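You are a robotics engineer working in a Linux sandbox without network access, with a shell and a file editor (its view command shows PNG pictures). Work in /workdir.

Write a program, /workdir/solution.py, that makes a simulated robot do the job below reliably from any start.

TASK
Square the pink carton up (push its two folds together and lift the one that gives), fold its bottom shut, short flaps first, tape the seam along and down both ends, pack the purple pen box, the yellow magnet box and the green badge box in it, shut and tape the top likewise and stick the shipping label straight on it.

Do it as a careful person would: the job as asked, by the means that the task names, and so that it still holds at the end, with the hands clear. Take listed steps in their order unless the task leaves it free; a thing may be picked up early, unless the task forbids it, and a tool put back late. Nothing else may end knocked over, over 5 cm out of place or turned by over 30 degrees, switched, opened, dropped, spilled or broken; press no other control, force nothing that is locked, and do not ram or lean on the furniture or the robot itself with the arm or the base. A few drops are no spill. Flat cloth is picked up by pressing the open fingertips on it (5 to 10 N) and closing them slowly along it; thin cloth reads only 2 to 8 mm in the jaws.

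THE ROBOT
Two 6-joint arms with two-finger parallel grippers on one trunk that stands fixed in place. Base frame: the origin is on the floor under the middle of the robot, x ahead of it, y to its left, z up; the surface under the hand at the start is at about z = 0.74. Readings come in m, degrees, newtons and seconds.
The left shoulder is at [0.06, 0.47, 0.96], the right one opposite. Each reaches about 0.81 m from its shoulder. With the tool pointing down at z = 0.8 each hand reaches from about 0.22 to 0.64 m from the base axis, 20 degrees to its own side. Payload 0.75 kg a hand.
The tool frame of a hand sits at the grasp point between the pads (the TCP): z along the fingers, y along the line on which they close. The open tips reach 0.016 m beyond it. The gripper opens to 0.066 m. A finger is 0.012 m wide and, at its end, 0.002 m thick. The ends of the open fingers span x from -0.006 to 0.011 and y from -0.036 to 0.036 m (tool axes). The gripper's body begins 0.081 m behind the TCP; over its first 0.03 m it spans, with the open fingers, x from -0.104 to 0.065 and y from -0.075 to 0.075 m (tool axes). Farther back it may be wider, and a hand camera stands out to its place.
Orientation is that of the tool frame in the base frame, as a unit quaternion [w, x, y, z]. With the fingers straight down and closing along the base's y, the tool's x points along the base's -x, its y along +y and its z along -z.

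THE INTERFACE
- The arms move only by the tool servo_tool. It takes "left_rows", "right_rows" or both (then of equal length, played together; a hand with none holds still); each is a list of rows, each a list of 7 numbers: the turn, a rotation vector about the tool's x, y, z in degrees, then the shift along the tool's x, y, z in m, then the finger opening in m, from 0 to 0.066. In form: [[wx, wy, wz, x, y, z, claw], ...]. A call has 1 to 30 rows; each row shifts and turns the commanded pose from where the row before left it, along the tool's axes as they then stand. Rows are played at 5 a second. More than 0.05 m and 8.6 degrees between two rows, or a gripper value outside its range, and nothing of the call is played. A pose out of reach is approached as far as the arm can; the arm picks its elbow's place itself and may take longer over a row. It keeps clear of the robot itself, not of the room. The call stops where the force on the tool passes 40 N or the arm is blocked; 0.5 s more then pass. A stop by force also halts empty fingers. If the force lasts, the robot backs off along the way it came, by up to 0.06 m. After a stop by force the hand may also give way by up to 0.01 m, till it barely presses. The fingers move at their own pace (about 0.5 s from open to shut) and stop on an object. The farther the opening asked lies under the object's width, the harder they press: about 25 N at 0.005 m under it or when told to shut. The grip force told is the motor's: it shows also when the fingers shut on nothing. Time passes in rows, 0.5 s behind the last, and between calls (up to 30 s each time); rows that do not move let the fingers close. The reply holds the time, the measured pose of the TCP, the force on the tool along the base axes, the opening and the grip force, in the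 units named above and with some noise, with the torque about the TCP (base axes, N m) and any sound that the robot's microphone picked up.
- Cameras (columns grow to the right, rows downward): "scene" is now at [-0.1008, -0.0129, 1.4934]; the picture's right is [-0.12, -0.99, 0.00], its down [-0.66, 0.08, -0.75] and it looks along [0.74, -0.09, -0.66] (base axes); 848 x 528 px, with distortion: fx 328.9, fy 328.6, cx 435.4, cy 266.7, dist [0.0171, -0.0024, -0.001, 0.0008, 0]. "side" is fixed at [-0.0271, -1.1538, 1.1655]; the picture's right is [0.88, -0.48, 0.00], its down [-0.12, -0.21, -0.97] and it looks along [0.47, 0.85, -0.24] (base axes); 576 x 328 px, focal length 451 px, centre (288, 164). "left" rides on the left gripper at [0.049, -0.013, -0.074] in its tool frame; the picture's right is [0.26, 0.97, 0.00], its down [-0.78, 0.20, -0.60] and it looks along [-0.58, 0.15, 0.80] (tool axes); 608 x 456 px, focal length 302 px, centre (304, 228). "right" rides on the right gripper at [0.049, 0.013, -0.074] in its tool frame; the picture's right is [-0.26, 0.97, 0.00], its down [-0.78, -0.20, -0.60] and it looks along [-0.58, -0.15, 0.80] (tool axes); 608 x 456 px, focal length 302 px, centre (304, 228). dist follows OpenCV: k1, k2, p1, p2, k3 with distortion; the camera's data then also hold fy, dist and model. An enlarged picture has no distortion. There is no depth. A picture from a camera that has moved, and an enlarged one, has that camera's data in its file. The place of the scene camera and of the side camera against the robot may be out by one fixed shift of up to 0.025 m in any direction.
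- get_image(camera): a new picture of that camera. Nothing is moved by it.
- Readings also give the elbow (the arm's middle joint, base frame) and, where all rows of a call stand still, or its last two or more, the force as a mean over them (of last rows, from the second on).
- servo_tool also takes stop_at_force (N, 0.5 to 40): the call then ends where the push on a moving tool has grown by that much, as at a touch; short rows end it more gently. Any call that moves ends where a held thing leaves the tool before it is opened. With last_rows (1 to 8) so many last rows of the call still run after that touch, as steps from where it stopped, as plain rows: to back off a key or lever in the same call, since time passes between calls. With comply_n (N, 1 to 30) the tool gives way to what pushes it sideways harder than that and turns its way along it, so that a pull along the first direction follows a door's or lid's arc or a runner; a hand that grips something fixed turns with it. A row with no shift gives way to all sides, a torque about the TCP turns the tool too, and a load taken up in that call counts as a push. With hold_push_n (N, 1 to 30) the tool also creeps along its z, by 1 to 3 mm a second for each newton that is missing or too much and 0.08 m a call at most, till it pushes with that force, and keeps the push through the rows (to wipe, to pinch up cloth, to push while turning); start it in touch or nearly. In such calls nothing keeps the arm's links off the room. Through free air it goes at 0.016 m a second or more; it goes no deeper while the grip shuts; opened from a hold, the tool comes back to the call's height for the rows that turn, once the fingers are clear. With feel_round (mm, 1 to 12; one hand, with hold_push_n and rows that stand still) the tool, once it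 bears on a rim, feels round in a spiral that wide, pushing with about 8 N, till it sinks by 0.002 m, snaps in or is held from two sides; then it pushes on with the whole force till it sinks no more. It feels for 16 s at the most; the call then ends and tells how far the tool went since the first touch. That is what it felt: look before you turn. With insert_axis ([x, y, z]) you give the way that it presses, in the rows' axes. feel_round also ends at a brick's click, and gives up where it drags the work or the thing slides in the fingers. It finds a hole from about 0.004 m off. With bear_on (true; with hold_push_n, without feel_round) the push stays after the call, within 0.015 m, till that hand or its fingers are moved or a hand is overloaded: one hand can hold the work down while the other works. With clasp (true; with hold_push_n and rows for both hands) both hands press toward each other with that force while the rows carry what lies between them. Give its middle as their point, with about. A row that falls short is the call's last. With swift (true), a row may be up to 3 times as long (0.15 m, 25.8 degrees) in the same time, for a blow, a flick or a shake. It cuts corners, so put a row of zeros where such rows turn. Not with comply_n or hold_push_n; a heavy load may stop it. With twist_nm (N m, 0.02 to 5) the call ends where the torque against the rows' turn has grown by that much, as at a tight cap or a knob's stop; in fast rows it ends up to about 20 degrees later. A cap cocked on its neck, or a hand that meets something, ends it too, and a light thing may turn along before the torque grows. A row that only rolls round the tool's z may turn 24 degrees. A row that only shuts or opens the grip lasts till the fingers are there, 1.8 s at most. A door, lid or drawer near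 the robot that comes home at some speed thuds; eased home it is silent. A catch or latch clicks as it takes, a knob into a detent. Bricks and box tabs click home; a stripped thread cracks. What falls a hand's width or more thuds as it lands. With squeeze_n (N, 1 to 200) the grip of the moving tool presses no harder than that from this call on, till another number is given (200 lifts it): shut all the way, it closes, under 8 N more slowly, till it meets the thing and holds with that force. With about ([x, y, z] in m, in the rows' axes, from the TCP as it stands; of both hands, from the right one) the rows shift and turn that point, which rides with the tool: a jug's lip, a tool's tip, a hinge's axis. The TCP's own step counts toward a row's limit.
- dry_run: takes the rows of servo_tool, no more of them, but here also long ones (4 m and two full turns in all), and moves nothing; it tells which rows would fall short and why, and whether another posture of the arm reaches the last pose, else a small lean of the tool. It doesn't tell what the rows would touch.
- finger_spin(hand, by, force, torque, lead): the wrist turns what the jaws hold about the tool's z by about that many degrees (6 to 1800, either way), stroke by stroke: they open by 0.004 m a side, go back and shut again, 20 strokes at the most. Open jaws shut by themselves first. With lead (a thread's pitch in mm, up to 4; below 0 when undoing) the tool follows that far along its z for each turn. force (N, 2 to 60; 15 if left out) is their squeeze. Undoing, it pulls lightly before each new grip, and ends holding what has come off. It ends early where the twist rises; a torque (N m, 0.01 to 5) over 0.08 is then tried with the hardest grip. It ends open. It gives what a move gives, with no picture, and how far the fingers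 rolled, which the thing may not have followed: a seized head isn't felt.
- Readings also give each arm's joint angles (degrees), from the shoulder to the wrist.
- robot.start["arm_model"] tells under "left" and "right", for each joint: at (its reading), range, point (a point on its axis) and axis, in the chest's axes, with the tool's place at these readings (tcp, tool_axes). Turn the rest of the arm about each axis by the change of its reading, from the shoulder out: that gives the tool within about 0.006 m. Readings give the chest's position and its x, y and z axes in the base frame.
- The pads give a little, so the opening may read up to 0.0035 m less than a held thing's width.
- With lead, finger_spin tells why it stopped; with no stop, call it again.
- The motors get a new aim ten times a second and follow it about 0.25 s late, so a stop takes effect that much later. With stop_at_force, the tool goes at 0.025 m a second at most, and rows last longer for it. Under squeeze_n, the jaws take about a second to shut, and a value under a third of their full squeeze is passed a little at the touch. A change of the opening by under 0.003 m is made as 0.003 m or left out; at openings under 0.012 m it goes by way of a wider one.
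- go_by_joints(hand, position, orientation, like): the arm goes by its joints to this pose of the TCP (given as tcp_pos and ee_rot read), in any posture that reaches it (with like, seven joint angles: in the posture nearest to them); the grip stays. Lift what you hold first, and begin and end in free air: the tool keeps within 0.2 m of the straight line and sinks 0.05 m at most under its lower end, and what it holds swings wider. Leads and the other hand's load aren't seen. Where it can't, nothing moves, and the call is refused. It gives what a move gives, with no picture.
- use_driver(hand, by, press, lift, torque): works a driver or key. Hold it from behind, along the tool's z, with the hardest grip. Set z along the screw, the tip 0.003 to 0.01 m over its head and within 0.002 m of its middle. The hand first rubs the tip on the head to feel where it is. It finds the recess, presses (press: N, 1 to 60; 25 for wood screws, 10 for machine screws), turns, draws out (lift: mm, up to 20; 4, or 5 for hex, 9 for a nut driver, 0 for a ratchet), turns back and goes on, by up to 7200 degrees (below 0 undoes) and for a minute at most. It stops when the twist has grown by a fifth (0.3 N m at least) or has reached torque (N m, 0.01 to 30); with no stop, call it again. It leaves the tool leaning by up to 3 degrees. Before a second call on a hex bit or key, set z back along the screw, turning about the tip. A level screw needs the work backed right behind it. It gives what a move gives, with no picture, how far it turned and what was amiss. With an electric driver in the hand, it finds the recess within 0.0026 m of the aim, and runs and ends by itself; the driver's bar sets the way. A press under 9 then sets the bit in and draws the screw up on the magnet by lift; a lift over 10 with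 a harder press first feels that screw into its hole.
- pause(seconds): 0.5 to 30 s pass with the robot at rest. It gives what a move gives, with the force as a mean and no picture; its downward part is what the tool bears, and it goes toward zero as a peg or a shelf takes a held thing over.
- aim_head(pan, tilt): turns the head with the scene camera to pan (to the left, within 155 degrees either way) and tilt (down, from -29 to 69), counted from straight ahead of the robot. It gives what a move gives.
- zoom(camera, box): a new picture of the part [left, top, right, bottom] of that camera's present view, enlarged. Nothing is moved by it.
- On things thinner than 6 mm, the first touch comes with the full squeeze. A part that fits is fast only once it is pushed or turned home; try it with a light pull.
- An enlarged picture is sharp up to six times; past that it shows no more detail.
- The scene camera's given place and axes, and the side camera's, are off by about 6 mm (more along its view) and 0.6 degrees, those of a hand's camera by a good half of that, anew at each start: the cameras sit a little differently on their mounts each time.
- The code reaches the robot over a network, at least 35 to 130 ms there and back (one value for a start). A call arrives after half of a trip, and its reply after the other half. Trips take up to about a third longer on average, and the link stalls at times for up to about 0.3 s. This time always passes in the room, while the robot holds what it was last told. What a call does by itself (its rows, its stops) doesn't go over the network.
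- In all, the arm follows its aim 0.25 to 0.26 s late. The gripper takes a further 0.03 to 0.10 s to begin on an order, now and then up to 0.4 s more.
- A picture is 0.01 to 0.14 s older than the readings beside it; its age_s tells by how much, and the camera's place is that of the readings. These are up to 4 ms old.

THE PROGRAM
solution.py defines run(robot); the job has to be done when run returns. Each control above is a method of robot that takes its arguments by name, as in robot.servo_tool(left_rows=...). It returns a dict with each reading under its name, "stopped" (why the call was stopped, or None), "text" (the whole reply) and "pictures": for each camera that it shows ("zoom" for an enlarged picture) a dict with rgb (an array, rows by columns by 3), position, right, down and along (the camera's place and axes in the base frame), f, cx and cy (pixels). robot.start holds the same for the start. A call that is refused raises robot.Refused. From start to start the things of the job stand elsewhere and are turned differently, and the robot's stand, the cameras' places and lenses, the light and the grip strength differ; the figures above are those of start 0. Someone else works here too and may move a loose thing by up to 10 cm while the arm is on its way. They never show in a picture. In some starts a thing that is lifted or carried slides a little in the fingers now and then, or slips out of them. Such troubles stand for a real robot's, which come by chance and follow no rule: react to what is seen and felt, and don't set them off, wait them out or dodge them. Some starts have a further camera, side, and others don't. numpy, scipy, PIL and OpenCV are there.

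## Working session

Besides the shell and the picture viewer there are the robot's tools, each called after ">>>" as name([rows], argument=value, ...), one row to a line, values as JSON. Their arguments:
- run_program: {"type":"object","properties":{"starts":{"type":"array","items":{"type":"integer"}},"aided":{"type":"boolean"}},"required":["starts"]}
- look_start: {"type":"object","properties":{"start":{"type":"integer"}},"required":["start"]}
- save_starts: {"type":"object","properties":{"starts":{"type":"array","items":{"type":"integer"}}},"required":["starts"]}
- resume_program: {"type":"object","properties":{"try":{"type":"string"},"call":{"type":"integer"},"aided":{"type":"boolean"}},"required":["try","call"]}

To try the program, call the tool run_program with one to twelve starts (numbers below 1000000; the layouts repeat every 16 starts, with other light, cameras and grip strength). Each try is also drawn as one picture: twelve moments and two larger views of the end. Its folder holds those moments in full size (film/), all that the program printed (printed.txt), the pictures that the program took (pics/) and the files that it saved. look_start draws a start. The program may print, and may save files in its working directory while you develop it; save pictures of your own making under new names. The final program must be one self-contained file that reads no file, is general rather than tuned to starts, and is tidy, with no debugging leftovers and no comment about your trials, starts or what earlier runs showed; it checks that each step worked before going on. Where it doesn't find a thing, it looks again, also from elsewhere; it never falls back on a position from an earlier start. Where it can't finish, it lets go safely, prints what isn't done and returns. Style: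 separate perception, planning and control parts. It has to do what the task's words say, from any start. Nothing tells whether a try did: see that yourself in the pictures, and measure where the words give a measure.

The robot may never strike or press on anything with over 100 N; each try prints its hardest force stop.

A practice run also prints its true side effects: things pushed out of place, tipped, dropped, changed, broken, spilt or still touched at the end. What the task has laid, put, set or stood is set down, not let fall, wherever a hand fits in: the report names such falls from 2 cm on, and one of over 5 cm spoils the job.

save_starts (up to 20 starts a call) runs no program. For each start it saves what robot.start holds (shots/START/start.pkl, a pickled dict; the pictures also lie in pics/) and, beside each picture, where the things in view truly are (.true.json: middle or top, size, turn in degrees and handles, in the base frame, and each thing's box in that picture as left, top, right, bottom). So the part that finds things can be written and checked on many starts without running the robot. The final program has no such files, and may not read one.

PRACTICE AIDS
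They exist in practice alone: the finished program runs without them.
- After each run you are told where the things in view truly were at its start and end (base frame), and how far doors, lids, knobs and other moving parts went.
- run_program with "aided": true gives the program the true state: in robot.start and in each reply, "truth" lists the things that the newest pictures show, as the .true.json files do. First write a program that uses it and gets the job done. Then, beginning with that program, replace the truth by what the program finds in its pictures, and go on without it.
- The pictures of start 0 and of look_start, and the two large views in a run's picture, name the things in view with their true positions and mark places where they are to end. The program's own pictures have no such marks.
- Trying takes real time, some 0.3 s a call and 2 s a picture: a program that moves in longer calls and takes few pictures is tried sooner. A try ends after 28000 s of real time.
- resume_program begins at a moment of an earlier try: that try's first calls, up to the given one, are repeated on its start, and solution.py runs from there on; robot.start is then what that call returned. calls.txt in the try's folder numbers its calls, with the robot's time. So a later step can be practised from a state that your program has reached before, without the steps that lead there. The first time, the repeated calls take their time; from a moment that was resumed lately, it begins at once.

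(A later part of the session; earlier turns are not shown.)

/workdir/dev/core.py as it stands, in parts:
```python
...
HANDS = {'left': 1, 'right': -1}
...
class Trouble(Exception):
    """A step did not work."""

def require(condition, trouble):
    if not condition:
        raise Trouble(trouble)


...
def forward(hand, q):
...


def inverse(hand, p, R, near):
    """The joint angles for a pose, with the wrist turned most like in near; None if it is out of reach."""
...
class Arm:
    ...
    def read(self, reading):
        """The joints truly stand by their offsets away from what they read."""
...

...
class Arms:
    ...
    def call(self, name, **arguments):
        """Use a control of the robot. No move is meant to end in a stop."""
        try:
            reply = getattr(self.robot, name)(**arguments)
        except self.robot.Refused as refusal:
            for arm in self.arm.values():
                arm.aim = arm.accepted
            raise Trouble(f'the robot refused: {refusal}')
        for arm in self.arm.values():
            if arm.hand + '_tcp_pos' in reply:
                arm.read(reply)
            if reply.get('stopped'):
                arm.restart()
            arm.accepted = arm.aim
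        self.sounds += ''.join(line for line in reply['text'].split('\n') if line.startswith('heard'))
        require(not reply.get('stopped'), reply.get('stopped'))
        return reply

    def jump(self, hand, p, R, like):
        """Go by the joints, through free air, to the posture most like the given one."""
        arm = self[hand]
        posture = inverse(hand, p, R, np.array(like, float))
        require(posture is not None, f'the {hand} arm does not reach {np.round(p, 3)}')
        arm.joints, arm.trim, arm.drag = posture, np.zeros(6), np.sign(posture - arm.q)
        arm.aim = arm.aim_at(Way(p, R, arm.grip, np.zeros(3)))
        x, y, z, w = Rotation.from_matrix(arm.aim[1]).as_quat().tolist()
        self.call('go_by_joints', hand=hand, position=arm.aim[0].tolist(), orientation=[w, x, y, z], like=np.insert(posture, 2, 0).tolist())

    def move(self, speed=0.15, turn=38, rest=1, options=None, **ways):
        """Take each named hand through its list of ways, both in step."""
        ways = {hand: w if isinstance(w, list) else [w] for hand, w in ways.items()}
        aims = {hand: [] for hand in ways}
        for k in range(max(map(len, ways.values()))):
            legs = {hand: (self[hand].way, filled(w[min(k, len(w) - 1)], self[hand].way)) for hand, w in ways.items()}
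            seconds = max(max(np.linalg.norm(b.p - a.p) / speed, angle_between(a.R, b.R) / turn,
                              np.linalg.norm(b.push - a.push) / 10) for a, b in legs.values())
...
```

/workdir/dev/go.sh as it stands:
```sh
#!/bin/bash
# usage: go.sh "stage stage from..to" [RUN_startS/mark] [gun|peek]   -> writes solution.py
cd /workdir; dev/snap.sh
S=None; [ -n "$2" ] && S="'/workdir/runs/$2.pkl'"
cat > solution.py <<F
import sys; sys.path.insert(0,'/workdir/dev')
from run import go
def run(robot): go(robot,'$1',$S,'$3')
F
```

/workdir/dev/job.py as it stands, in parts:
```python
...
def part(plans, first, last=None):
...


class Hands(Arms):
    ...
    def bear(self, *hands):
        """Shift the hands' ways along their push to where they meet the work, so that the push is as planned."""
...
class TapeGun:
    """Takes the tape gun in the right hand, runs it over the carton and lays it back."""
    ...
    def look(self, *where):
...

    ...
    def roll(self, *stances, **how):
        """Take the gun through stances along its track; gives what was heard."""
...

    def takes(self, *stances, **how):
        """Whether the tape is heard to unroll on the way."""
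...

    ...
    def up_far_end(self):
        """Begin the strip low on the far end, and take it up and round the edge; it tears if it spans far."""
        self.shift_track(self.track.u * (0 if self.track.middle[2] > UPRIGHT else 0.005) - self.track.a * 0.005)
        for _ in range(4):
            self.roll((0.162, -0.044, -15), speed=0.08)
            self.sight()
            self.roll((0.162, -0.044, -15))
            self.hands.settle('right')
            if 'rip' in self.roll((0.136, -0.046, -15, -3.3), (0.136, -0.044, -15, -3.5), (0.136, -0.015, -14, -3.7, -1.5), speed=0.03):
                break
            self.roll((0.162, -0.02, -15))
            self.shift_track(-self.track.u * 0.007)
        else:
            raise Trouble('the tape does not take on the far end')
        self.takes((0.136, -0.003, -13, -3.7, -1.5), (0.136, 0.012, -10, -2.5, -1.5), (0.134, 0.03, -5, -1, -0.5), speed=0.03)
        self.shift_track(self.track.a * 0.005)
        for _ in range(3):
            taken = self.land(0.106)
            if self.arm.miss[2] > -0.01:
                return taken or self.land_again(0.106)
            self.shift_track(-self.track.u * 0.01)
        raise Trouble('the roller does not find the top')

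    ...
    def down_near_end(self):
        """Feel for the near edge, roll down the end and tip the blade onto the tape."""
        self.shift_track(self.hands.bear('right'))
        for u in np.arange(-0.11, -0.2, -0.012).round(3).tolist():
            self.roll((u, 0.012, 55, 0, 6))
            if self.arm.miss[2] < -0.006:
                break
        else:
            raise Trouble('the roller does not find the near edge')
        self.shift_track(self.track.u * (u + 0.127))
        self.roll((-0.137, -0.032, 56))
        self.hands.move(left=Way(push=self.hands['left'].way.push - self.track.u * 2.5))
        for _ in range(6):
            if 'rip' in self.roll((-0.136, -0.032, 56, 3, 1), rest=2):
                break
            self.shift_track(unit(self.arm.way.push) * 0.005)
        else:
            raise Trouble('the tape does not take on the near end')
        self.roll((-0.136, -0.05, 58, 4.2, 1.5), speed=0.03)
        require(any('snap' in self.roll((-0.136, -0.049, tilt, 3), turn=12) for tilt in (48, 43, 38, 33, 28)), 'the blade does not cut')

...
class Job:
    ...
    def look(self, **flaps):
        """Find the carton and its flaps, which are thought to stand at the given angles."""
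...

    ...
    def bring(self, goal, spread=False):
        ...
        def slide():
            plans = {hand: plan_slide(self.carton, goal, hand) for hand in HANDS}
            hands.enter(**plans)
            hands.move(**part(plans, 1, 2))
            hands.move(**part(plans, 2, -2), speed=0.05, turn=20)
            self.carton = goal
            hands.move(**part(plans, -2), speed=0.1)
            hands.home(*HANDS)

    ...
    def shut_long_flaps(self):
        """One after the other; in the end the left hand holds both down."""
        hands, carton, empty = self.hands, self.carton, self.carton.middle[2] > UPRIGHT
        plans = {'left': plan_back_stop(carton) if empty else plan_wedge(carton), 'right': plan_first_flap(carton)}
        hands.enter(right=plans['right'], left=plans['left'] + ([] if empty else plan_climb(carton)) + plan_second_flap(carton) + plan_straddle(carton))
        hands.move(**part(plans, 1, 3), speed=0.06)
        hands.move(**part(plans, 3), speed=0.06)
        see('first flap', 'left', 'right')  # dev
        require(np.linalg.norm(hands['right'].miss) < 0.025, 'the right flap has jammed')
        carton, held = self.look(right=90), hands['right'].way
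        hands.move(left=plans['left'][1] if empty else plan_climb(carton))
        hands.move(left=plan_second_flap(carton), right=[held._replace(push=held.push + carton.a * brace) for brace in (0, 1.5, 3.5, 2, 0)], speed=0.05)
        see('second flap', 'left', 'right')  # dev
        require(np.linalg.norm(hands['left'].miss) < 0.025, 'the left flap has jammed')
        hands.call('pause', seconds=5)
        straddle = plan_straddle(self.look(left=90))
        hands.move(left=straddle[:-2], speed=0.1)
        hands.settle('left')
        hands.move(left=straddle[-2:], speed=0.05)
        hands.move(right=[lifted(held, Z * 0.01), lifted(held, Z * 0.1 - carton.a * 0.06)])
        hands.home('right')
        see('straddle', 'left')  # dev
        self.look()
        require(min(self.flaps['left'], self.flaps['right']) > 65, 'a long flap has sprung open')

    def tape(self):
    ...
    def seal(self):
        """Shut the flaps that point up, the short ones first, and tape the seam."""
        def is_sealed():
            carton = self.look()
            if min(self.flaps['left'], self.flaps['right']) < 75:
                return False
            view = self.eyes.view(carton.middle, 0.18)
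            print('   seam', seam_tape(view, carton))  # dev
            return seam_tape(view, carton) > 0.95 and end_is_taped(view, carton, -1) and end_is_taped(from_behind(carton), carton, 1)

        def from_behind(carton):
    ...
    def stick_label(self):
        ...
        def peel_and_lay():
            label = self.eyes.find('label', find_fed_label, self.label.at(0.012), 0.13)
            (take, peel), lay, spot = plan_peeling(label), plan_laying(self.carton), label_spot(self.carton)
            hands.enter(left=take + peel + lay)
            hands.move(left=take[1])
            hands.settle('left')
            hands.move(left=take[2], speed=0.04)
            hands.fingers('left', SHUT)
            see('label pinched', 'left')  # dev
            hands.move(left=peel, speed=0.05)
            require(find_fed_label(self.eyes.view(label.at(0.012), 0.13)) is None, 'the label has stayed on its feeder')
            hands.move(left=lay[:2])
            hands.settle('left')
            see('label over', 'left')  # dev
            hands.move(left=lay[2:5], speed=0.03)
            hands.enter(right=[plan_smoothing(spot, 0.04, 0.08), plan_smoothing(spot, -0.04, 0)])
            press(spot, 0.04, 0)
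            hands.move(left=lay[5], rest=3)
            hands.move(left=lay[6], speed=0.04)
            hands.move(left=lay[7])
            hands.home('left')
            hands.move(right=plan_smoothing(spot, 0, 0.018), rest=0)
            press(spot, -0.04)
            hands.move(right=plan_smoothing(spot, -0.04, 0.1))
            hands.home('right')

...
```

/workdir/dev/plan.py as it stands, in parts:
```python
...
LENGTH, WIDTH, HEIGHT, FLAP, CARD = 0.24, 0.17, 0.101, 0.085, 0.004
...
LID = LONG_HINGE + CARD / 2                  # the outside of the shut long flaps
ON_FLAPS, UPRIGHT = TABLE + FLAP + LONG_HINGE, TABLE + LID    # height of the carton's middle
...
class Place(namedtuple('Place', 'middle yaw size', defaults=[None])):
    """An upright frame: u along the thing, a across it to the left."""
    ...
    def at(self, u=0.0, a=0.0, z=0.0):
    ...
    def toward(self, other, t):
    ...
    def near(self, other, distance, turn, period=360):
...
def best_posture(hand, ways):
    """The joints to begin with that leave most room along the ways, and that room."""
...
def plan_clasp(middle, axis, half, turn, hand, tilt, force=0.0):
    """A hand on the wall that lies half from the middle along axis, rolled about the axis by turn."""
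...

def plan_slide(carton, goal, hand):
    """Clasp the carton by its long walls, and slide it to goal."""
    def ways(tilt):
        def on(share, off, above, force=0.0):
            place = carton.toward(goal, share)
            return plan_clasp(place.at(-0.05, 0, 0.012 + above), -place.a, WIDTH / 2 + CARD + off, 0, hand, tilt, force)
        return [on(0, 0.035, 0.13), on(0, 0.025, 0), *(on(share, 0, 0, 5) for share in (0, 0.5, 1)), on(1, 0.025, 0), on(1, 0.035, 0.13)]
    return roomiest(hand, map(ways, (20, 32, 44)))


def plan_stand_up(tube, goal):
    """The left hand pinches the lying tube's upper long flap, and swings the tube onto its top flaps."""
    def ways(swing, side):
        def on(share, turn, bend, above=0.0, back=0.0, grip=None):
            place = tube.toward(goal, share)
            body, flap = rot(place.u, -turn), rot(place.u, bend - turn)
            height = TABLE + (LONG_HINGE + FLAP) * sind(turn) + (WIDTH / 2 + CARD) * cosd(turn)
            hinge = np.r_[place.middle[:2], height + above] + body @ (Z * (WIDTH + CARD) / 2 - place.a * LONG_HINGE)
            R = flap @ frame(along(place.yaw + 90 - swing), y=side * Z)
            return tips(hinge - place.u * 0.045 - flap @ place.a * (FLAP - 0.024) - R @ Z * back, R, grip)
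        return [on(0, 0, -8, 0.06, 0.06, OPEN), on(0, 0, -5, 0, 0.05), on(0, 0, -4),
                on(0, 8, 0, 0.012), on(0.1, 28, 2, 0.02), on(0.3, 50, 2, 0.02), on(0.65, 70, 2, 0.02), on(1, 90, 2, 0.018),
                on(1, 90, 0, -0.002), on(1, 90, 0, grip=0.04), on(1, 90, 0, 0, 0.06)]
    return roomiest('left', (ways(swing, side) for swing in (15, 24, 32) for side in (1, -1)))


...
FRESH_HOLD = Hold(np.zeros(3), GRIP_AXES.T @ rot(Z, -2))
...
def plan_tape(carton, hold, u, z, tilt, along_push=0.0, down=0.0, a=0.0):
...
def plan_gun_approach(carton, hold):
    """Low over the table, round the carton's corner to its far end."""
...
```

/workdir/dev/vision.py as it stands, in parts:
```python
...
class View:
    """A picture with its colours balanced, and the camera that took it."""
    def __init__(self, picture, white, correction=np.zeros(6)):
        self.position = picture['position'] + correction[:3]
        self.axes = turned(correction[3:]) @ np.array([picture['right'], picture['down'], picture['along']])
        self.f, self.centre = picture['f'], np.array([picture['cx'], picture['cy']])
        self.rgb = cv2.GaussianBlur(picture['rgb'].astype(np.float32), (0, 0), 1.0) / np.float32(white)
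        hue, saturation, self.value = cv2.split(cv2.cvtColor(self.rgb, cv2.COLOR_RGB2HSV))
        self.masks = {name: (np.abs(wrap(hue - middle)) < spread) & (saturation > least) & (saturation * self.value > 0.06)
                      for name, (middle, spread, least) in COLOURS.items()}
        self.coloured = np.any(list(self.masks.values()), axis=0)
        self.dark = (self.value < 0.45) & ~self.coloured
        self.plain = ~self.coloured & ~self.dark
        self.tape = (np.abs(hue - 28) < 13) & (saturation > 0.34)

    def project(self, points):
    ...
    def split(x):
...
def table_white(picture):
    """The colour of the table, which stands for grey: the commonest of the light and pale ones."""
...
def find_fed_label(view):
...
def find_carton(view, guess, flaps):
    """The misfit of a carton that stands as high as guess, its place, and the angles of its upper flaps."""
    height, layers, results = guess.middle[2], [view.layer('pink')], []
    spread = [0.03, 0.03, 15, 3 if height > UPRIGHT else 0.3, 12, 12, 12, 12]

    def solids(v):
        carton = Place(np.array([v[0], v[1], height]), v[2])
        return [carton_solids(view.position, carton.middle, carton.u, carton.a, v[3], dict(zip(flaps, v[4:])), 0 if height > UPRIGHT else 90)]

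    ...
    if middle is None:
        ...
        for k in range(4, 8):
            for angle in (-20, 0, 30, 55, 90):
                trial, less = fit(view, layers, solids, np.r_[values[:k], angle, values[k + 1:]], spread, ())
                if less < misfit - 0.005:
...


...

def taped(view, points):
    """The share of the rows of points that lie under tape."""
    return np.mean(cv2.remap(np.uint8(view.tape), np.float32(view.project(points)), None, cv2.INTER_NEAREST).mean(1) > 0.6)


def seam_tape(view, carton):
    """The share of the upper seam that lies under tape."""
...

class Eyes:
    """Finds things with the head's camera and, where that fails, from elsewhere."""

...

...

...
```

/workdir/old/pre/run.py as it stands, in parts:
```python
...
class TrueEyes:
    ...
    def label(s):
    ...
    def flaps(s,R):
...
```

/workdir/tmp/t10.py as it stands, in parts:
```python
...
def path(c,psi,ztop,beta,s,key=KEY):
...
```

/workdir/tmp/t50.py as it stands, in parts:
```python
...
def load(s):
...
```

View /workdir/tmp/s.png

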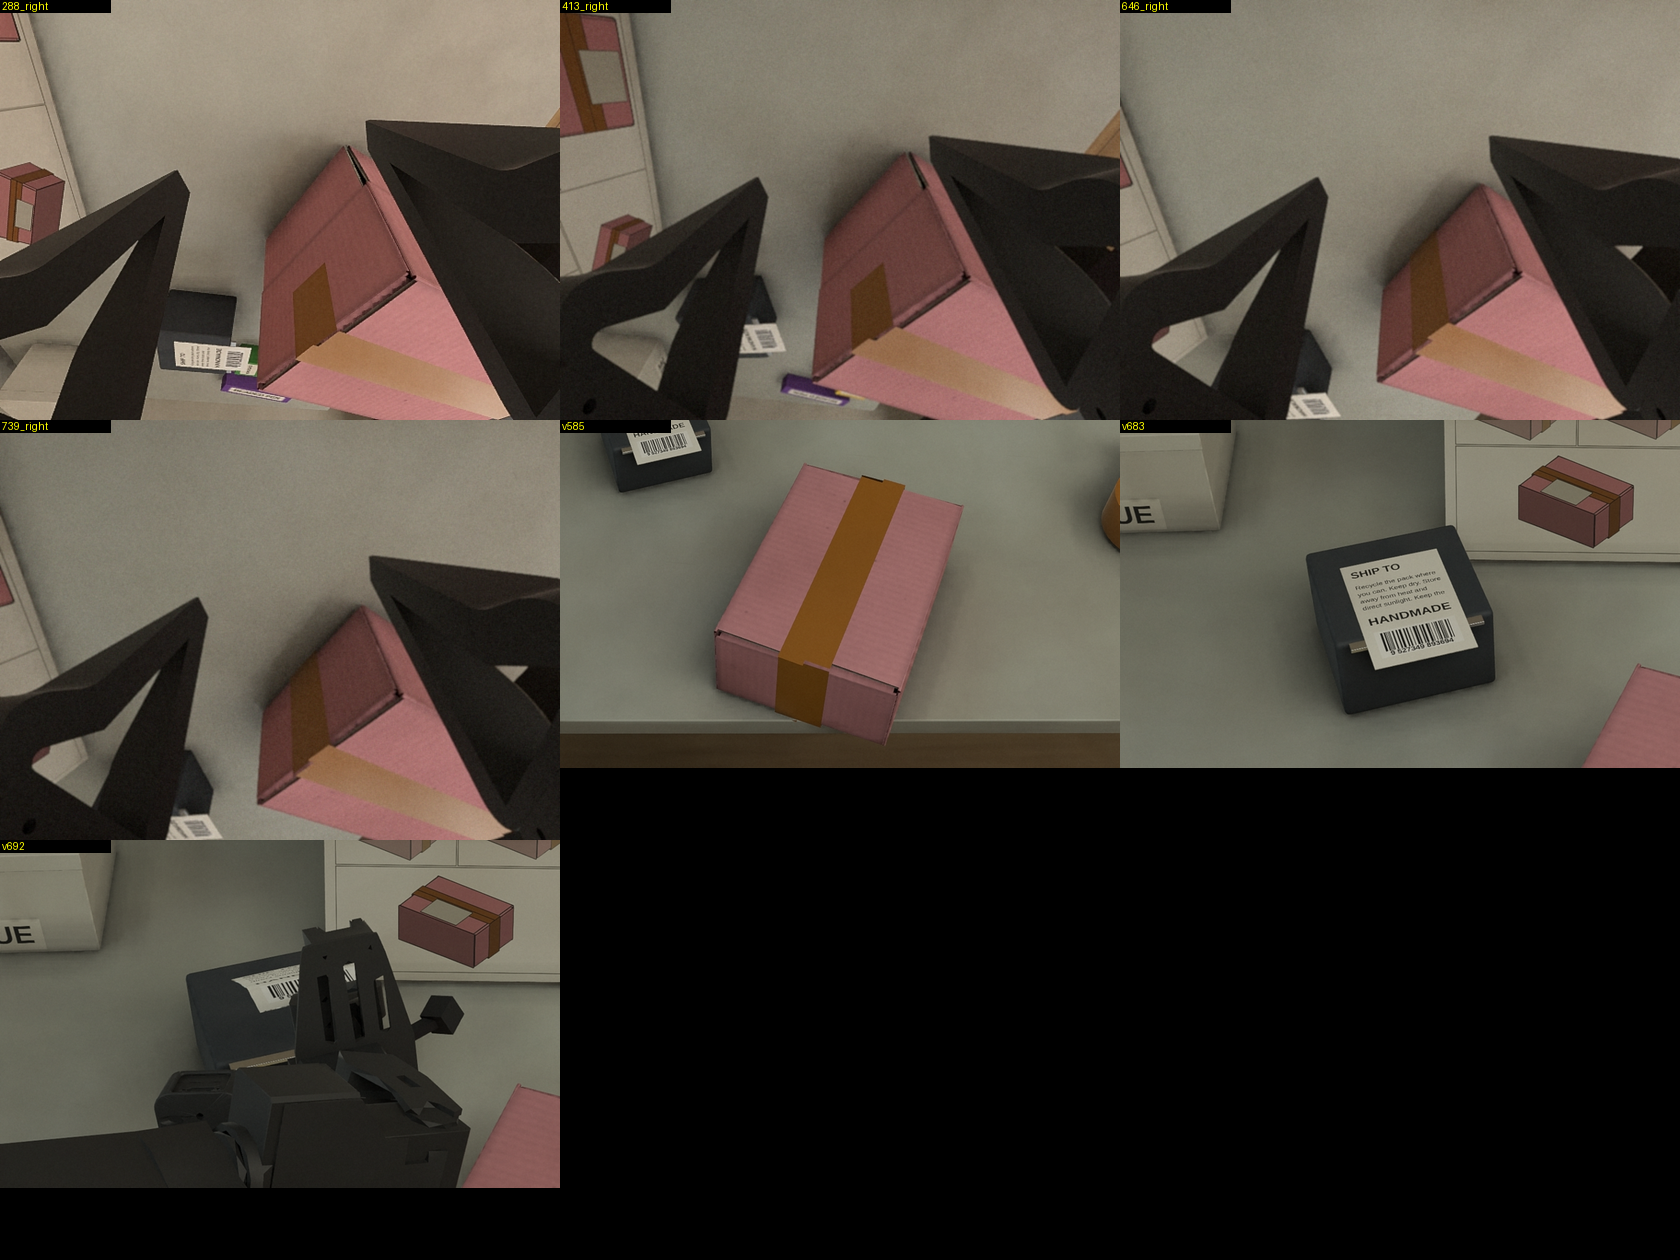

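```bash
cd /workdir; python - <<'E'
def edit(f,pairs):
    s=open(f).read()
    for a,b in pairs:
        assert s.count(a)==1,(f,a,s.count(a)); s=s.replace(a,b)
    open(f,'w').write(s)
edit('dev/core.py',[
('''def require(condition''','''class Refusal(Trouble):
    """The robot did not begin a move."""


def require(condition'''),
("raise Trouble(f'the robot refused","raise Refusal(f'the robot refused"),
('''    def jump(self, hand, p, R, like):
        """Go by the joints, through free air, to the posture most like the given one."""''','''    def jump(self, hand, p, R, like, halvings=2):
        """Go by the joints, through free air, to the posture most like the given one; in two legs where one is refused."""'''),
('''        self.call('go_by_joints', hand=hand, position=arm.aim[0].tolist(), orientation=[w, x, y, z], like=np.insert(posture, 2, 0).tolist())
''','''        try:
            self.call('go_by_joints', hand=hand, position=arm.aim[0].tolist(), orientation=[w, x, y, z], like=np.insert(posture, 2, 0).tolist())
        except Refusal:
            if not halvings:
                raise
            halfway = (arm.q + posture) / 2
            self.jump(hand, np.r_[(arm.p + p)[:2] / 2, max(arm.p[2], p[2])], forward(hand, halfway)[1], halfway, halvings - 1)
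            self.jump(hand, p, R, like, halvings - 1)
''')])
edit('dev/vision.py',[
("        self.tape = (np.abs(hue - 28) < 13) & (saturation > 0.34)\n",""),
('''    """The share of the rows of points that lie under tape."""
    return np.mean(cv2.remap(np.uint8(view.tape), np.float32(view.project(points)), None, cv2.INTER_NEAREST).mean(1) > 0.6)
''','''    """The share of the rows of points that lie under tape, which is much less blue than the card."""
    red, green, blue = cv2.remap(view.rgb, np.float32(view.project(points)), None, cv2.INTER_LINEAR).mean(1).T
    return np.mean(green - blue > 0.17 * red)
'''),
("            for angle in (-20, 0, 30, 55, 90):\n","            for angle in (-20, 0, 30, 55) + (90,) * (k > 5):\n"),
])
edit('dev/plan.py',[
("place.at(-0.05, 0, 0.012 + above)","place.at(-0.01, 0, 0.012 + above)"),
("map(ways, (20, 32, 44))","map(ways, (30, 42))"),
])
edit('dev/job.py',[
('''            if 'rip' in self.roll((0.136, -0.046, -15, -3.3), (0.136, -0.044, -15, -3.5), (0.136, -0.015, -14, -3.7, -1.5), speed=0.03):
''','''            if 'rip' in self.roll((0.136, -0.041, -20, -2), (0.136, -0.044, -22, -5, 2), (0.136, -0.044, -12, -3.3, -1),
                                  (0.136, -0.008, -10, -3.3, -1.3), (0.136, -0.011, -22, -5, 2), speed=0.03, turn=15):
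'''),
("self.takes((0.136, -0.003, -13, -3.7, -1.5), (0.136, 0.012, -10, -2.5, -1.5)","self.takes((0.136, -0.005, -12, -3.3, -1.3), (0.136, 0.012, -10, -2.5, -1.3)"),
('''        hands.move(**part(plans, 1, 3), speed=0.06)
        hands.move(**part(plans, 3), speed=0.06)
''','''        hands.move(**part(plans, 1, 3), speed=0.06)
        if not empty:
            sunk = hands.bear('left')
            plans['left'] = [way._replace(p=way.p + sunk) for way in plans['left']]
        hands.move(**part(plans, 3), speed=0.06)
'''),
('''        carton, held = self.look(right=90), hands['right'].way
''','''        require(self.look(right=90).near(carton, 0.03, 10), 'the carton has slid away from the hand')
        carton, held = self.carton, hands['right'].way
'''),
('''            carton = self.look()
            if min(self.flaps['left'], self.flaps['right']) < 75:
                return False
            view = self.eyes.view(carton.middle, 0.18)
            print('   seam', seam_tape(view, carton))  # dev
            return seam_tape(view, carton) > 0.95 and end_is_taped''','''            carton = self.look()
            view = self.eyes.view(carton.middle, 0.18)
            print('   seam', seam_tape(view, carton))  # dev
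            if seam_tape(view, carton) < 0.15:
                self.flaps.update({side: min(self.flaps[side], 50) for side in HANDS})
                self.look()
            return seam_tape(view, carton) > 0.95 and end_is_taped'''),
('''            require(find_fed_label(self.eyes.view(label.at(0.012), 0.13)) is None, 'the label has stayed on its feeder')
            hands.move(left=lay[:2])
''','''            hands.move(left=lay[:2])
            left_behind = find_fed_label(self.eyes.view(label.at(0.012), 0.13))
            require(not (left_behind and left_behind.near(label, 0.015, 10)), 'the label has stayed on its feeder')
'''),
])
E
cat > tmp/t80.py <<'E'
import sys; sys.path.insert(0,'/workdir/dev')
import pickle,glob
from job import *
np.set_printoptions(precision=2,suppress=True,linewidth=200)
def idx(view,points):
    r,g,b=cv2.remap(view.rgb, np.float32(view.project(points)), None, cv2.INTER_LINEAR).mean(1).T
    return np.int32((g-b)/r*100)
for f,c in (('109_start37/v585',(393,-107,793,-22)),('109_start37/v362',(395,-102,876,-20)),('108_start33/v244',(398,-107,876,-20)),('109_start34/v284',(386,-111,876,-24)),('109_start34/v314',(369,2,876,-21))):
    try: d=pickle.load(open(f'runs/{f}.pkl','rb'))
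    except Exception as e: print(e); continue
    v=View(d['pic'],d['white'],d['cam']); c=Place(np.array(c[:3])/1000,c[3])
    for a0 in (0,0.055):
        print(f,'seam',idx(v,[[c.at(u,a+a0,LID) for a in np.linspace(-.015,.015,7)] for u in np.arange(-.11,.111,.02)]),'near',idx(v,[[c.at(-.124,a+a0,LID-u) for a in np.linspace(-.015,.015,7)] for u in np.arange(0.005,.08,.01)]))
for f in glob.glob('runs/10[89]*/v*.pkl'):
    d=pickle.load(open(f,'rb'))
    if d['pic']['rgb'].shape[1]==608 and d['arms']['right'][0][2]<1.0:
        print(f)
E
python tmp/t80.py
cat > tmp/t81.py <<'E'
import sys; sys.path.insert(0,'/workdir/dev')
from job import *
for H in (ON_FLAPS,UPRIGHT):
  for front in (0.4,0.425):
    goal=Place(np.array([front,-0.105,H]),-23)
    print(H,front,[[round(best_posture(h,plan_slide(Place(np.array([x,y,H]),yaw),goal,h))[1]) for h in HANDS] for x,y,yaw in ((.36,-.13,-11),(.40,-.04,-11),(.44,-.1,-35),(.37,-.09,-23),(.42,-.14,-30))])
    r=[]
    for st in ((0.136,-0.044,-22,-5,2),(0.136,-0.011,-22,-5,2)):
        w=plan_gun_approach(goal,FRESH_HOLD)+[plan_tape(goal,FRESH_HOLD,0.162,-0.044,-15),plan_tape(goal,FRESH_HOLD,*st)]
        q=inverse('right',w[0].p,w[0].R,np.array(TapeGun.POSTURE)); 
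        for x in w: q=inverse('right',x.p,x.R,q)
        r.append(np.round(q))
    print(r)
E
python tmp/t81.py
```

```text
109_start37/v585 seam [37 37 37 37 37 38 38 38 38 39 39 39] near [43 43 43 43 43 43 43 42]
109_start37/v585 seam [-8 -8 -8 -8 -7 -7 -7 -7 -8 -8 -8 -8] near [-8 -7 -7 -7 -6 -6 -6 -5]
109_start37/v362 seam [38 38 37 37 37 38 38 38 39 39 39 39] near [43 43 43 43 43 36 -7 -7]
109_start37/v362 seam [-7 -8 -8 -8 -8 -8 -7 -7 -7 -7 -8 -8] near [-8 -8 -7 -8 -7 -7 -7 -7]
108_start33/v244 seam [37 37 37 37 37 37 37 37 37 38 38 38] near [40 40 40 40 40 38 -6 -6]
108_start33/v244 seam [-6 -6 -7 -7 -6 -6 -6 -6 -6 -6 -7 -7] near [-6 -6 -6 -6 -5 -6 -5 -5]
109_start34/v284 seam [36 36 36 36 36 37 37 36 36 37 37 37] near [40 39 39 35 -7 -7 -7 -7]
109_start34/v284 seam [-7 -7 -7 -7 -7 -6 -6 -6 -6 -6 -6 -6] near [-7 -7 -6 -6 -6 -6 -6 -6]
109_start34/v314 seam [-6 -6 -7 -7 -7 -6 -7 -7 -7 -8 -7 -7] near [-6 -6 -6 -7 -6 -6 -6 -6]
109_start34/v314 seam [-6 -6 -6 -6 -6 -6 -6 -6 -5 -5 -6 -7] near [-7 -6 -7 -7 -6 -6 -6 -6]
runs/108_start36/v260.pkl
runs/108_start33/v248.pkl
runs/109_start37/v679.pkl
runs/109_start37/v366.pkl
runs/109_start37/v589.pkl
runs/109_start34/v281.pkl
0.8765 0.4 [[21, 27], [21, 27], [-90, 16], [21, 22], [-90, 24]]
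[array([ 11.,  34.,  80., -72., -60.,  87.]), array([ 11.,  32.,  77., -75., -58.,  92.])]
0.8765 0.425 [[16, 30], [16, 30], [-90, 16], [16, 22], [-90, 24]]
[array([ 10.,  39.,  71., -75., -59.,  91.]), array([ 10.,  37.,  69., -78., -58.,  97.])]
0.7935 0.4 [[12, 31], [12, 31], [-90, 25], [12, 27], [-90, 28]]
[array([ 11.,  42.,  83., -67., -63.,  75.]), array([ 11.,  39.,  82., -69., -62.,  80.])]
0.7935 0.425 [[11, 33], [11, 36], [-90, 25], [11, 27], [-90, 28]]
[array([ 10.,  46.,  74., -69., -62.,  80.]), array([ 10.,  43.,  74., -71., -61.,  84.])]
```

```bash
cd /workdir; cat > tmp/ed.py <<'E'
def edit(f,pairs):
    f='/workdir/dev/'+f; s=open(f).read()
    for a,b in pairs:
        assert s.count(a)==1,(f,a,s.count(a)); s=s.replace(a,b)
    open(f,'w').write(s)
def swap(f,first,nxt,new):
    f='/workdir/dev/'+f; s=open(f).read(); a=s.index(first); b=s.index(nxt,a+1)
    open(f,'w').write(s[:a]+new+s[b:])
E
python - <<'E'
import sys; sys.path.insert(0,'/workdir/tmp')
from ed import *
swap('plan.py','def plan_slide','def plan_stand_up','''def plan_slide(carton, goal):
    """Both hands clasp the carton by its long walls, as near to their middle as the left one reaches, and slide it to goal."""
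    def ways(hand, u):
        def on(share, off, above, force=0.0):
            place = carton.toward(goal, share)
            return plan_clasp(place.at(u, 0, 0.012 + above), -place.a, WIDTH / 2 + CARD + off, 0, hand, 28, force)
        return [on(0, 0.035, 0.13), on(0, 0.025, 0), *(on(share, 0, 0, 5) for share in (0, 0.5, 1)), on(1, 0.025, 0), on(1, 0.035, 0.13)]
    u = next((u for u in (-0.01, -0.035, -0.06) if best_posture('left', ways('left', u))[1] > 5), -0.085)
    return {hand: ways(hand, u) for hand in HANDS}


''')
edit('job.py',[("plans = {hand: plan_slide(self.carton, goal, hand) for hand in HANDS}","plans = plan_slide(self.carton, goal)"),
('''        self.roll((-0.136, -0.05, 58, 4.2, 1.5), speed=0.03)
        require(any('snap' in self.roll((-0.136, -0.049, tilt, 3), turn=12)''','''        low = -0.057 if self.track.middle[2] > UPRIGHT else -0.05
        self.roll((-0.136, low, 58, 4.2, 1.5), speed=0.03)
        require(any('snap' in self.roll((-0.136, low + 0.001, tilt, 3), turn=12)''')])
E
cat >> tmp/t80.py <<'E'
S=__import__('run')
for f,c in (('108_start36/v260',(388,-113,876,-20)),('108_start33/v248',(398,-107,876,-20)),('109_start37/v679',(396,-103,793,-22)),('109_start37/v589',(393,-107,793,-22)),('109_start37/v366',(395,-102,876,-20)),('109_start34/v281',(386,-111,876,-24))):
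    d=pickle.load(open(f'runs/{f}.pkl','rb')); c=Place(np.array(c[:3])/1000,c[3]); pic=d['pic']
    j=pickle.load(open('runs/'+f.split('/')[0]+'/seal.pkl','rb'))['job']; arm=j.hands['right']; ap,aR,aq,_=d['arms']['right']
    p,R=forward('right',aq-arm.offset); placed={k:aR@R.T@pic[k] for k in ('right','down','along')}
    v=View({**pic,**placed,'position':ap+aR@R.T@(pic['position']-p)},table_white(pic))
    for a0 in (0,0.055): print(f,idx(v,[[c.at(.124,a+a0,LID-u) for a in np.linspace(-.015,.015,7)] for u in np.arange(0.005,.09,.005)]))
E
python tmp/t80.py | tail -12; dev/go.sh "tape seal.." 109_start37/long gun
```

```text
108_start36/v260 [15 27 29 29 28 28 28 28 27 28 28 28 17 -1 -2 -2 -2]
108_start36/v260 [-3 -6 -2 -2 -2 -2 -2 -2 -2 -2 -2 -2 -2 -2 -2 -2 -2]
108_start33/v248 [15 13 23 23 23 23 23 23 23 23 24 23 25 23  7 -1 -2]
108_start33/v248 [-8  6  1  5  5  5  5  5  4  4  4  4  4  4  4  0 -1]
109_start37/v679 [16 13 13 18 17 17 16 17 16 16 18 17 17 17 18 18 16]
109_start37/v679 [-8 -5 -3  0  7  7  6  5  6  5  6  6  5  6  6  5  6]
109_start37/v589 [16 13 12 17 16 16 16 16 17 17 17 17 17 18 17 17 17]
109_start37/v589 [-8 -5 -4  0  7  7  6  6  6  6  6  6  6  6  6  5  6]
109_start37/v366 [13  4 13 18 17 17 17 17 18 17 18 18 17 17  3 -2 -2]
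109_start37/v366 [-8 -6  7  6  9  9  8  9  8  8  8  8  8  8  8  2 -1]
109_start34/v281 [18 16  0 19 19 19 19 19 19 19 19 19 19 19 19 18  4]
109_start34/v281 [-7 -7 -2 10  9 11 10 10 10 10 10 10 10 10  9 10 10]
```

>>> resume_program(try="109_start37", call=218, aided=true)

```text
start 37: the program ran to its end; ended at 463 s after 62 calls; force stops 0; side effects: none; picture: runs/110_start37/film.png
truly, at the start (base frame, m): pink carton middle [0.401, -0.122, 0.742], turned -82.0 degrees; purple pen box middle [0.436, 0.176, 0.755], turned -10.0 degrees; pink carton inside top [0.357, -0.128, 0.828], turned -82.0 degrees; yellow magnet box middle [0.483, 0.081, 0.756], turned -35.0 degrees; green badge box middle [0.449, 0.291, 0.758], turned 64.0 degrees; shipping label middle [0.629, 0.096, 0.815], turned -72.0 degrees; pink carton left bottom flap middle [0.307, -0.1, 0.749], turned to 0.0 degrees (shut 90.0, open 0.0); pink carton left wall middle [0.396, -0.087, 0.749], turned to 2.0 degrees (shut 90.0, open 0.0); pink carton front bottom flap middle [0.308, -0.135, 0.742], turned to 0.0 degrees (shut 90.0, open 0.0); pink carton left top flap middle [0.485, -0.074, 0.749], turned to 0.0 degrees (shut 90.0, open 0.0); pink carton front top flap middle [0.494, -0.108, 0.742], turned to 0.0 degrees (shut 90.0, open 0.0); pink carton back bottom flap middle [0.332, -0.303, 0.752], turned to 0.0 degrees (shut 90.0, open 0.0); pink carton back wall middle [0.425, -0.29, 0.752], turned to 178.0 degrees (shut 90.0, open 0.0); pink carton right bottom flap middle [0.341, -0.337, 0.745], turned to -0.0 degrees (shut 90.0, open 0.0); pink carton right wall middle [0.43, -0.325, 0.745], turned to 2.0 degrees (shut 90.0, open 0.0); pink carton back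 top flap middle [0.518, -0.276, 0.752], turned to 0.0 degrees (shut 90.0, open 0.0)
truly, at the end (base frame, m): pink carton middle [0.406, -0.172, 0.746], turned -85.0 degrees; purple pen box middle [0.465, 0.398, 0.755], turned -16.0 degrees; pink carton inside top [0.361, -0.179, 0.833], turned -85.0 degrees; yellow magnet box middle [0.386, 0.347, 0.756], turned -14.0 degrees; green badge box middle [0.449, 0.291, 0.758], turned 64.0 degrees; shipping label middle [0.629, 0.096, 0.815], turned -72.0 degrees; pink carton right bottom flap middle [0.332, -0.383, 0.742], turned to 0.4 degrees (shut 90.0, open 0.0); pink carton back bottom flap middle [0.326, -0.349, 0.75], turned to -0.1 degrees (shut 90.0, open 0.0); teal tape gun middle [0.48, -0.506, 0.77], turned 15.0 degrees; pink carton right wall middle [0.422, -0.377, 0.742], turned to 2.0 degrees (shut 90.0, open 0.0); pink carton back wall middle [0.419, -0.342, 0.75], turned to 178.0 degrees (shut 90.0, open 0.0); pink carton back top flap middle [0.513, -0.334, 0.75], turned to 0.4 degrees (shut 90.0, open 0.0)
truly, parts that move: pink carton left bottom flap turns from 90 (shut) to 0 (open) degrees: 0 at the start, 0 to 0 on the way, -0 at the end; pink carton left wall turns from 90 (shut) to 0 (open) degrees: 2 at the start, 2 to 2 on the way, 2 at the end; pink carton front bottom flap turns from 90 (shut) to 0 (open) degrees: 0 at the start, 0 to 0.3 on the way, 0.3 at the end; pink carton left top flap turns from 90 (shut) to 0 (open) degrees: 0 at the start, 0 to 0.2 on the way, 0.1 at the end; pink carton front top flap turns from 90 (shut) to 0 (open) degrees: 0 at the start, 0 to 0.2 on the way, 0.1 at the end; pink carton back bottom flap turns from 90 (shut) to 0 (open) degrees: 0 at the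 start, -0.1 to 0 on the way, -0.1 at the end; pink carton back wall turns from 90 (shut) to 0 (open) degrees: 178 at the start, 178 to 178 on the way, 178 at the end; pink carton right bottom flap turns from 90 (shut) to 0 (open) degrees: -0 at the start, -0 to 0.5 on the way, 0.4 at the end
TROUBLE tape the tape does not take on the far end
```

```bash
cd /workdir; python - <<'E'
import sys; sys.path.insert(0,'/workdir/tmp')
from ed import *
swap('vision.py','def taped','class Eyes','''def taped(view, carton, spots, half):
    """The share of the spots (u, z) that tape crosses within half of the seam's line; it is much less blue than the card."""
    points = [[carton.at(u, a, LID + z) for a in np.arange(-half, half + 0.001, 0.004)] for u, z in spots]
    red, green, blue = cv2.remap(view.rgb, np.float32(view.project(points)), None, cv2.INTER_LINEAR).T
    print('   tape', ''.join('%x' % min(n, 15) for n in (green - blue > 0.13 * red).sum(0)))  # dev
    return np.mean((green - blue > 0.13 * red).sum(0) >= 7)


def seam_tape(view, carton):
    return taped(view, carton, [(u, 0) for u in np.arange(-0.11, 0.111, 0.004)], 0.018)


def end_is_taped(view, carton, end):
    """Whether the tape runs down the far (1) or the near (-1) end."""
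    taped(view, carton, [(end * (LENGTH / 2 + CARD), -down) for down in np.arange(0, 0.1, 0.005)], 0.044)  # dev
    return taped(view, carton, [(end * (LENGTH / 2 + CARD), -down) for down in np.arange(0.016, 0.043, 0.002)], 0.044) > 0.75


''')
edit('job.py',[('''            print('   seam', seam_tape(view, carton))  # dev
            if seam_tape(view, carton) < 0.15:''','''            share = seam_tape(view, carton)
            if share < 0.15:'''),("return seam_tape(view, carton) > 0.95 and","return share > 0.95 and")])
s=open('/workdir/tmp/t80.py').read()
s=s.replace("    for a0 in (0,0.055): print(f,idx(v,[[c.at(.124","    print(end_is_taped(v,c,1))\n    if 0: print(f,idx(v,[[c.at(.124")
open('/workdir/tmp/t80.py','w').write(s)
E
python tmp/t80.py | tail -18; dev/go.sh ".." "" gun
```

```text
   tape a7cddddddddcdb000000
   tape dddddddddddddd
True
   tape bbcffffffffffff90000
   tape ffffffefffffff
True
   tape aab6dddddddddddddddd
   tape 7ddddddddddddd
True
   tape aab6dddddddddddddddd
   tape 6ddddddddddddd
True
   tape ab5dddddddddddd90000
   tape dddddddddddddd
True
   tape abc6eeeeeeeeeeeee800
   tape 7eeeeeeeeeeeee
True
```

>>> run_program(starts=[37,34], aided=true)

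```text
start 37: the program ran to its end; ended at 1267 s after 718 calls; force stops 0; side effects: none; picture: runs/111_start37/film.png
truly, at the start (base frame, m): pink carton middle [0.401, -0.122, 0.742], turned -82.0 degrees; purple pen box middle [0.436, 0.176, 0.755], turned -10.0 degrees; pink carton inside top [0.357, -0.128, 0.828], turned -82.0 degrees; yellow magnet box middle [0.483, 0.081, 0.756], turned -35.0 degrees; green badge box middle [0.449, 0.291, 0.758], turned 64.0 degrees; shipping label middle [0.629, 0.096, 0.815], turned -72.0 degrees; pink carton left bottom flap middle [0.307, -0.1, 0.749], turned to 0.0 degrees (shut 90.0, open 0.0); pink carton left wall middle [0.396, -0.087, 0.749], turned to 2.0 degrees (shut 90.0, open 0.0); pink carton front bottom flap middle [0.308, -0.135, 0.742], turned to 0.0 degrees (shut 90.0, open 0.0); pink carton left top flap middle [0.485, -0.074, 0.749], turned to 0.0 degrees (shut 90.0, open 0.0); pink carton front top flap middle [0.494, -0.108, 0.742], turned to 0.0 degrees (shut 90.0, open 0.0); pink carton back bottom flap middle [0.332, -0.303, 0.752], turned to 0.0 degrees (shut 90.0, open 0.0); pink carton back wall middle [0.425, -0.29, 0.752], turned to 178.0 degrees (shut 90.0, open 0.0); pink carton right bottom flap middle [0.341, -0.337, 0.745], turned to -0.0 degrees (shut 90.0, open 0.0); pink carton right wall middle [0.43, -0.325, 0.745], turned to 2.0 degrees (shut 90.0, open 0.0); pink carton back top flap middle [0.518, -0.276, 0.752], turned to 0.0 degrees (shut 90.0, open 0.0)
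truly, at the end (base frame, m): pink carton middle [0.305, -0.164, 0.793], turned 157.0 degrees; purple pen box middle [0.295, -0.101, 0.762], turned -23.0 degrees; pink carton inside top [0.339, -0.084, 0.748], turned 157.0 degrees; yellow magnet box middle [0.3, -0.023, 0.763], turned -20.0 degrees; green badge box middle [0.365, -0.051, 0.764], turned 159.0 degrees; shipping label middle [0.629, 0.096, 0.815], turned -72.0 degrees; teal tape gun middle [0.501, -0.509, 0.769], turned 13.0 degrees; pink carton front top flap middle [0.322, -0.124, 0.843], turned to 89.8 degrees (shut 90.0, open 0.0); pink carton left top flap middle [0.408, -0.114, 0.835], turned to 95.8 degrees (shut 90.0, open 0.0)
truly, parts that move: pink carton left bottom flap turns from 90 (shut) to 0 (open) degrees: 0 at the start, -0.3 to 149.3 on the way, 89.7 at the end; pink carton left wall turns from 90 (shut) to 0 (open) degrees: 2 at the start, 2 to 135 on the way, 87.7 at the end; pink carton front bottom flap turns from 90 (shut) to 0 (open) degrees: 0 at the start, -39.7 to 90.3 on the way, 89.9 at the end; pink carton left top flap turns from 90 (shut) to 0 (open) degrees: 0 at the start, -0.1 to 158.2 on the way, 95.8 at the end; pink carton front top flap turns from 90 (shut) to 0 (open) degrees: 0 at the start, -43.1 to 90.4 on the way, 89.8 at the end; pink carton back bottom flap turns from 90 (shut) to 0 (open) degrees: 0 at the start, -38.8 to 90.4 on the way, 89.9 at the end; pink carton back wall turns from 90 (shut) to 0 (open) degrees: 178 at the start, 45 to 178 on the way, 92.3 at the end; pink carton right bottom flap turns from 90 (shut) to 0 (open) degrees: -0 at the start, -0 to 157.8 on the way, 89.7 at the end
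Setback: the roller does not find the near edge
Setback: the carton cannot be drawn into place
Setback: the carton cannot be drawn into place
Setback: the carton cannot be drawn into place
Setback: the carton cannot be drawn into place
TROUBLE seal2 the seam is not taped
MARK long2 call 423 t 763

start 34: the program ran to its end; ended at 1422 s after 858 calls; force stops 0; side effects: none; picture: runs/111_start34/film.png
truly, at the start (base frame, m): pink carton middle [0.447, -0.128, 0.742], turned -69.0 degrees; purple pen box middle [0.521, 0.229, 0.755], turned 178.0 degrees; pink carton inside top [0.405, -0.144, 0.828], turned -69.0 degrees; yellow magnet box middle [0.361, 0.128, 0.756], turned 84.0 degrees; green badge box middle [0.489, 0.113, 0.758], turned -65.0 degrees; shipping label middle [0.627, 0.129, 0.815], turned -97.0 degrees; pink carton front bottom flap middle [0.359, -0.161, 0.742], turned to 0.0 degrees (shut 90.0, open 0.0); pink carton left bottom flap middle [0.35, -0.127, 0.749], turned to 0.0 degrees (shut 90.0, open 0.0); pink carton back bottom flap middle [0.42, -0.32, 0.752], turned to 0.0 degrees (shut 90.0, open 0.0); pink carton left wall middle [0.434, -0.095, 0.749], turned to 2.0 degrees (shut 90.0, open 0.0); pink carton back wall middle [0.507, -0.287, 0.752], turned to 178.0 degrees (shut 90.0, open 0.0); pink carton right bottom flap middle [0.436, -0.352, 0.745], turned to -0.0 degrees (shut 90.0, open 0.0); pink carton left top flap middle [0.518, -0.063, 0.749], turned to 0.0 degrees (shut 90.0, open 0.0); pink carton front top flap middle [0.534, -0.094, 0.742], turned to 0.0 degrees (shut 90.0, open 0.0); label feeder middle [0.653, 0.126, 0.777], turned -97.0 degrees; pink carton back top flap middle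 [0.595, -0.253, 0.752], turned to 0.0 degrees (shut 90.0, open 0.0)
truly, at the end (base frame, m): pink carton middle [0.374, -0.178, 0.792], turned 160.0 degrees; purple pen box middle [0.359, -0.128, 0.762], turned 157.0 degrees; pink carton inside top [0.404, -0.097, 0.748], turned 160.0 degrees; yellow magnet box middle [0.361, -0.047, 0.763], turned 160.0 degrees; green badge box middle [0.431, -0.069, 0.764], turned -22.0 degrees; shipping label middle [0.389, -0.135, 0.845], turned -113.0 degrees; teal tape gun middle [0.484, -0.508, 0.769], turned 14.0 degrees; pink carton front top flap middle [0.389, -0.137, 0.843], turned to 90.2 degrees (shut 90.0, open 0.0); pink carton left top flap middle [0.477, -0.124, 0.838], turned to 91.1 degrees (shut 90.0, open 0.0)
truly, parts that move: pink carton front bottom flap turns from 90 (shut) to 0 (open) degrees: 0 at the start, -39 to 90.3 on the way, 90 at the end; pink carton left bottom flap turns from 90 (shut) to 0 (open) degrees: 0 at the start, 0 to 141.1 on the way, 89.7 at the end; pink carton back bottom flap turns from 90 (shut) to 0 (open) degrees: 0 at the start, -42.4 to 90.3 on the way, 90 at the end; pink carton left wall turns from 90 (shut) to 0 (open) degrees: 2 at the start, 2 to 135 on the way, 89.7 at the end; pink carton back wall turns from 90 (shut) to 0 (open) degrees: 178 at the start, 45 to 178 on the way, 90.3 at the end; pink carton right bottom flap turns from 90 (shut) to 0 (open) degrees: -0 at the start, -0 to 155 on the way, 89.7 at the end; pink carton left top flap turns from 90 (shut) to 0 (open) degrees: 0 at the start, 0 to 149.8 on the way, 91.1 at the end; pink carton front top flap turns from 90 (shut) to 0 (open) degrees: 0 at the start, -43.1 to 90.3 on the way, 90.2 at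 the end
Setback: the tape does not take on the near end
Setback: the roller does not find the top
Setback: the roller does not find the top
MARK tidy_gun call 858 t 1422
```

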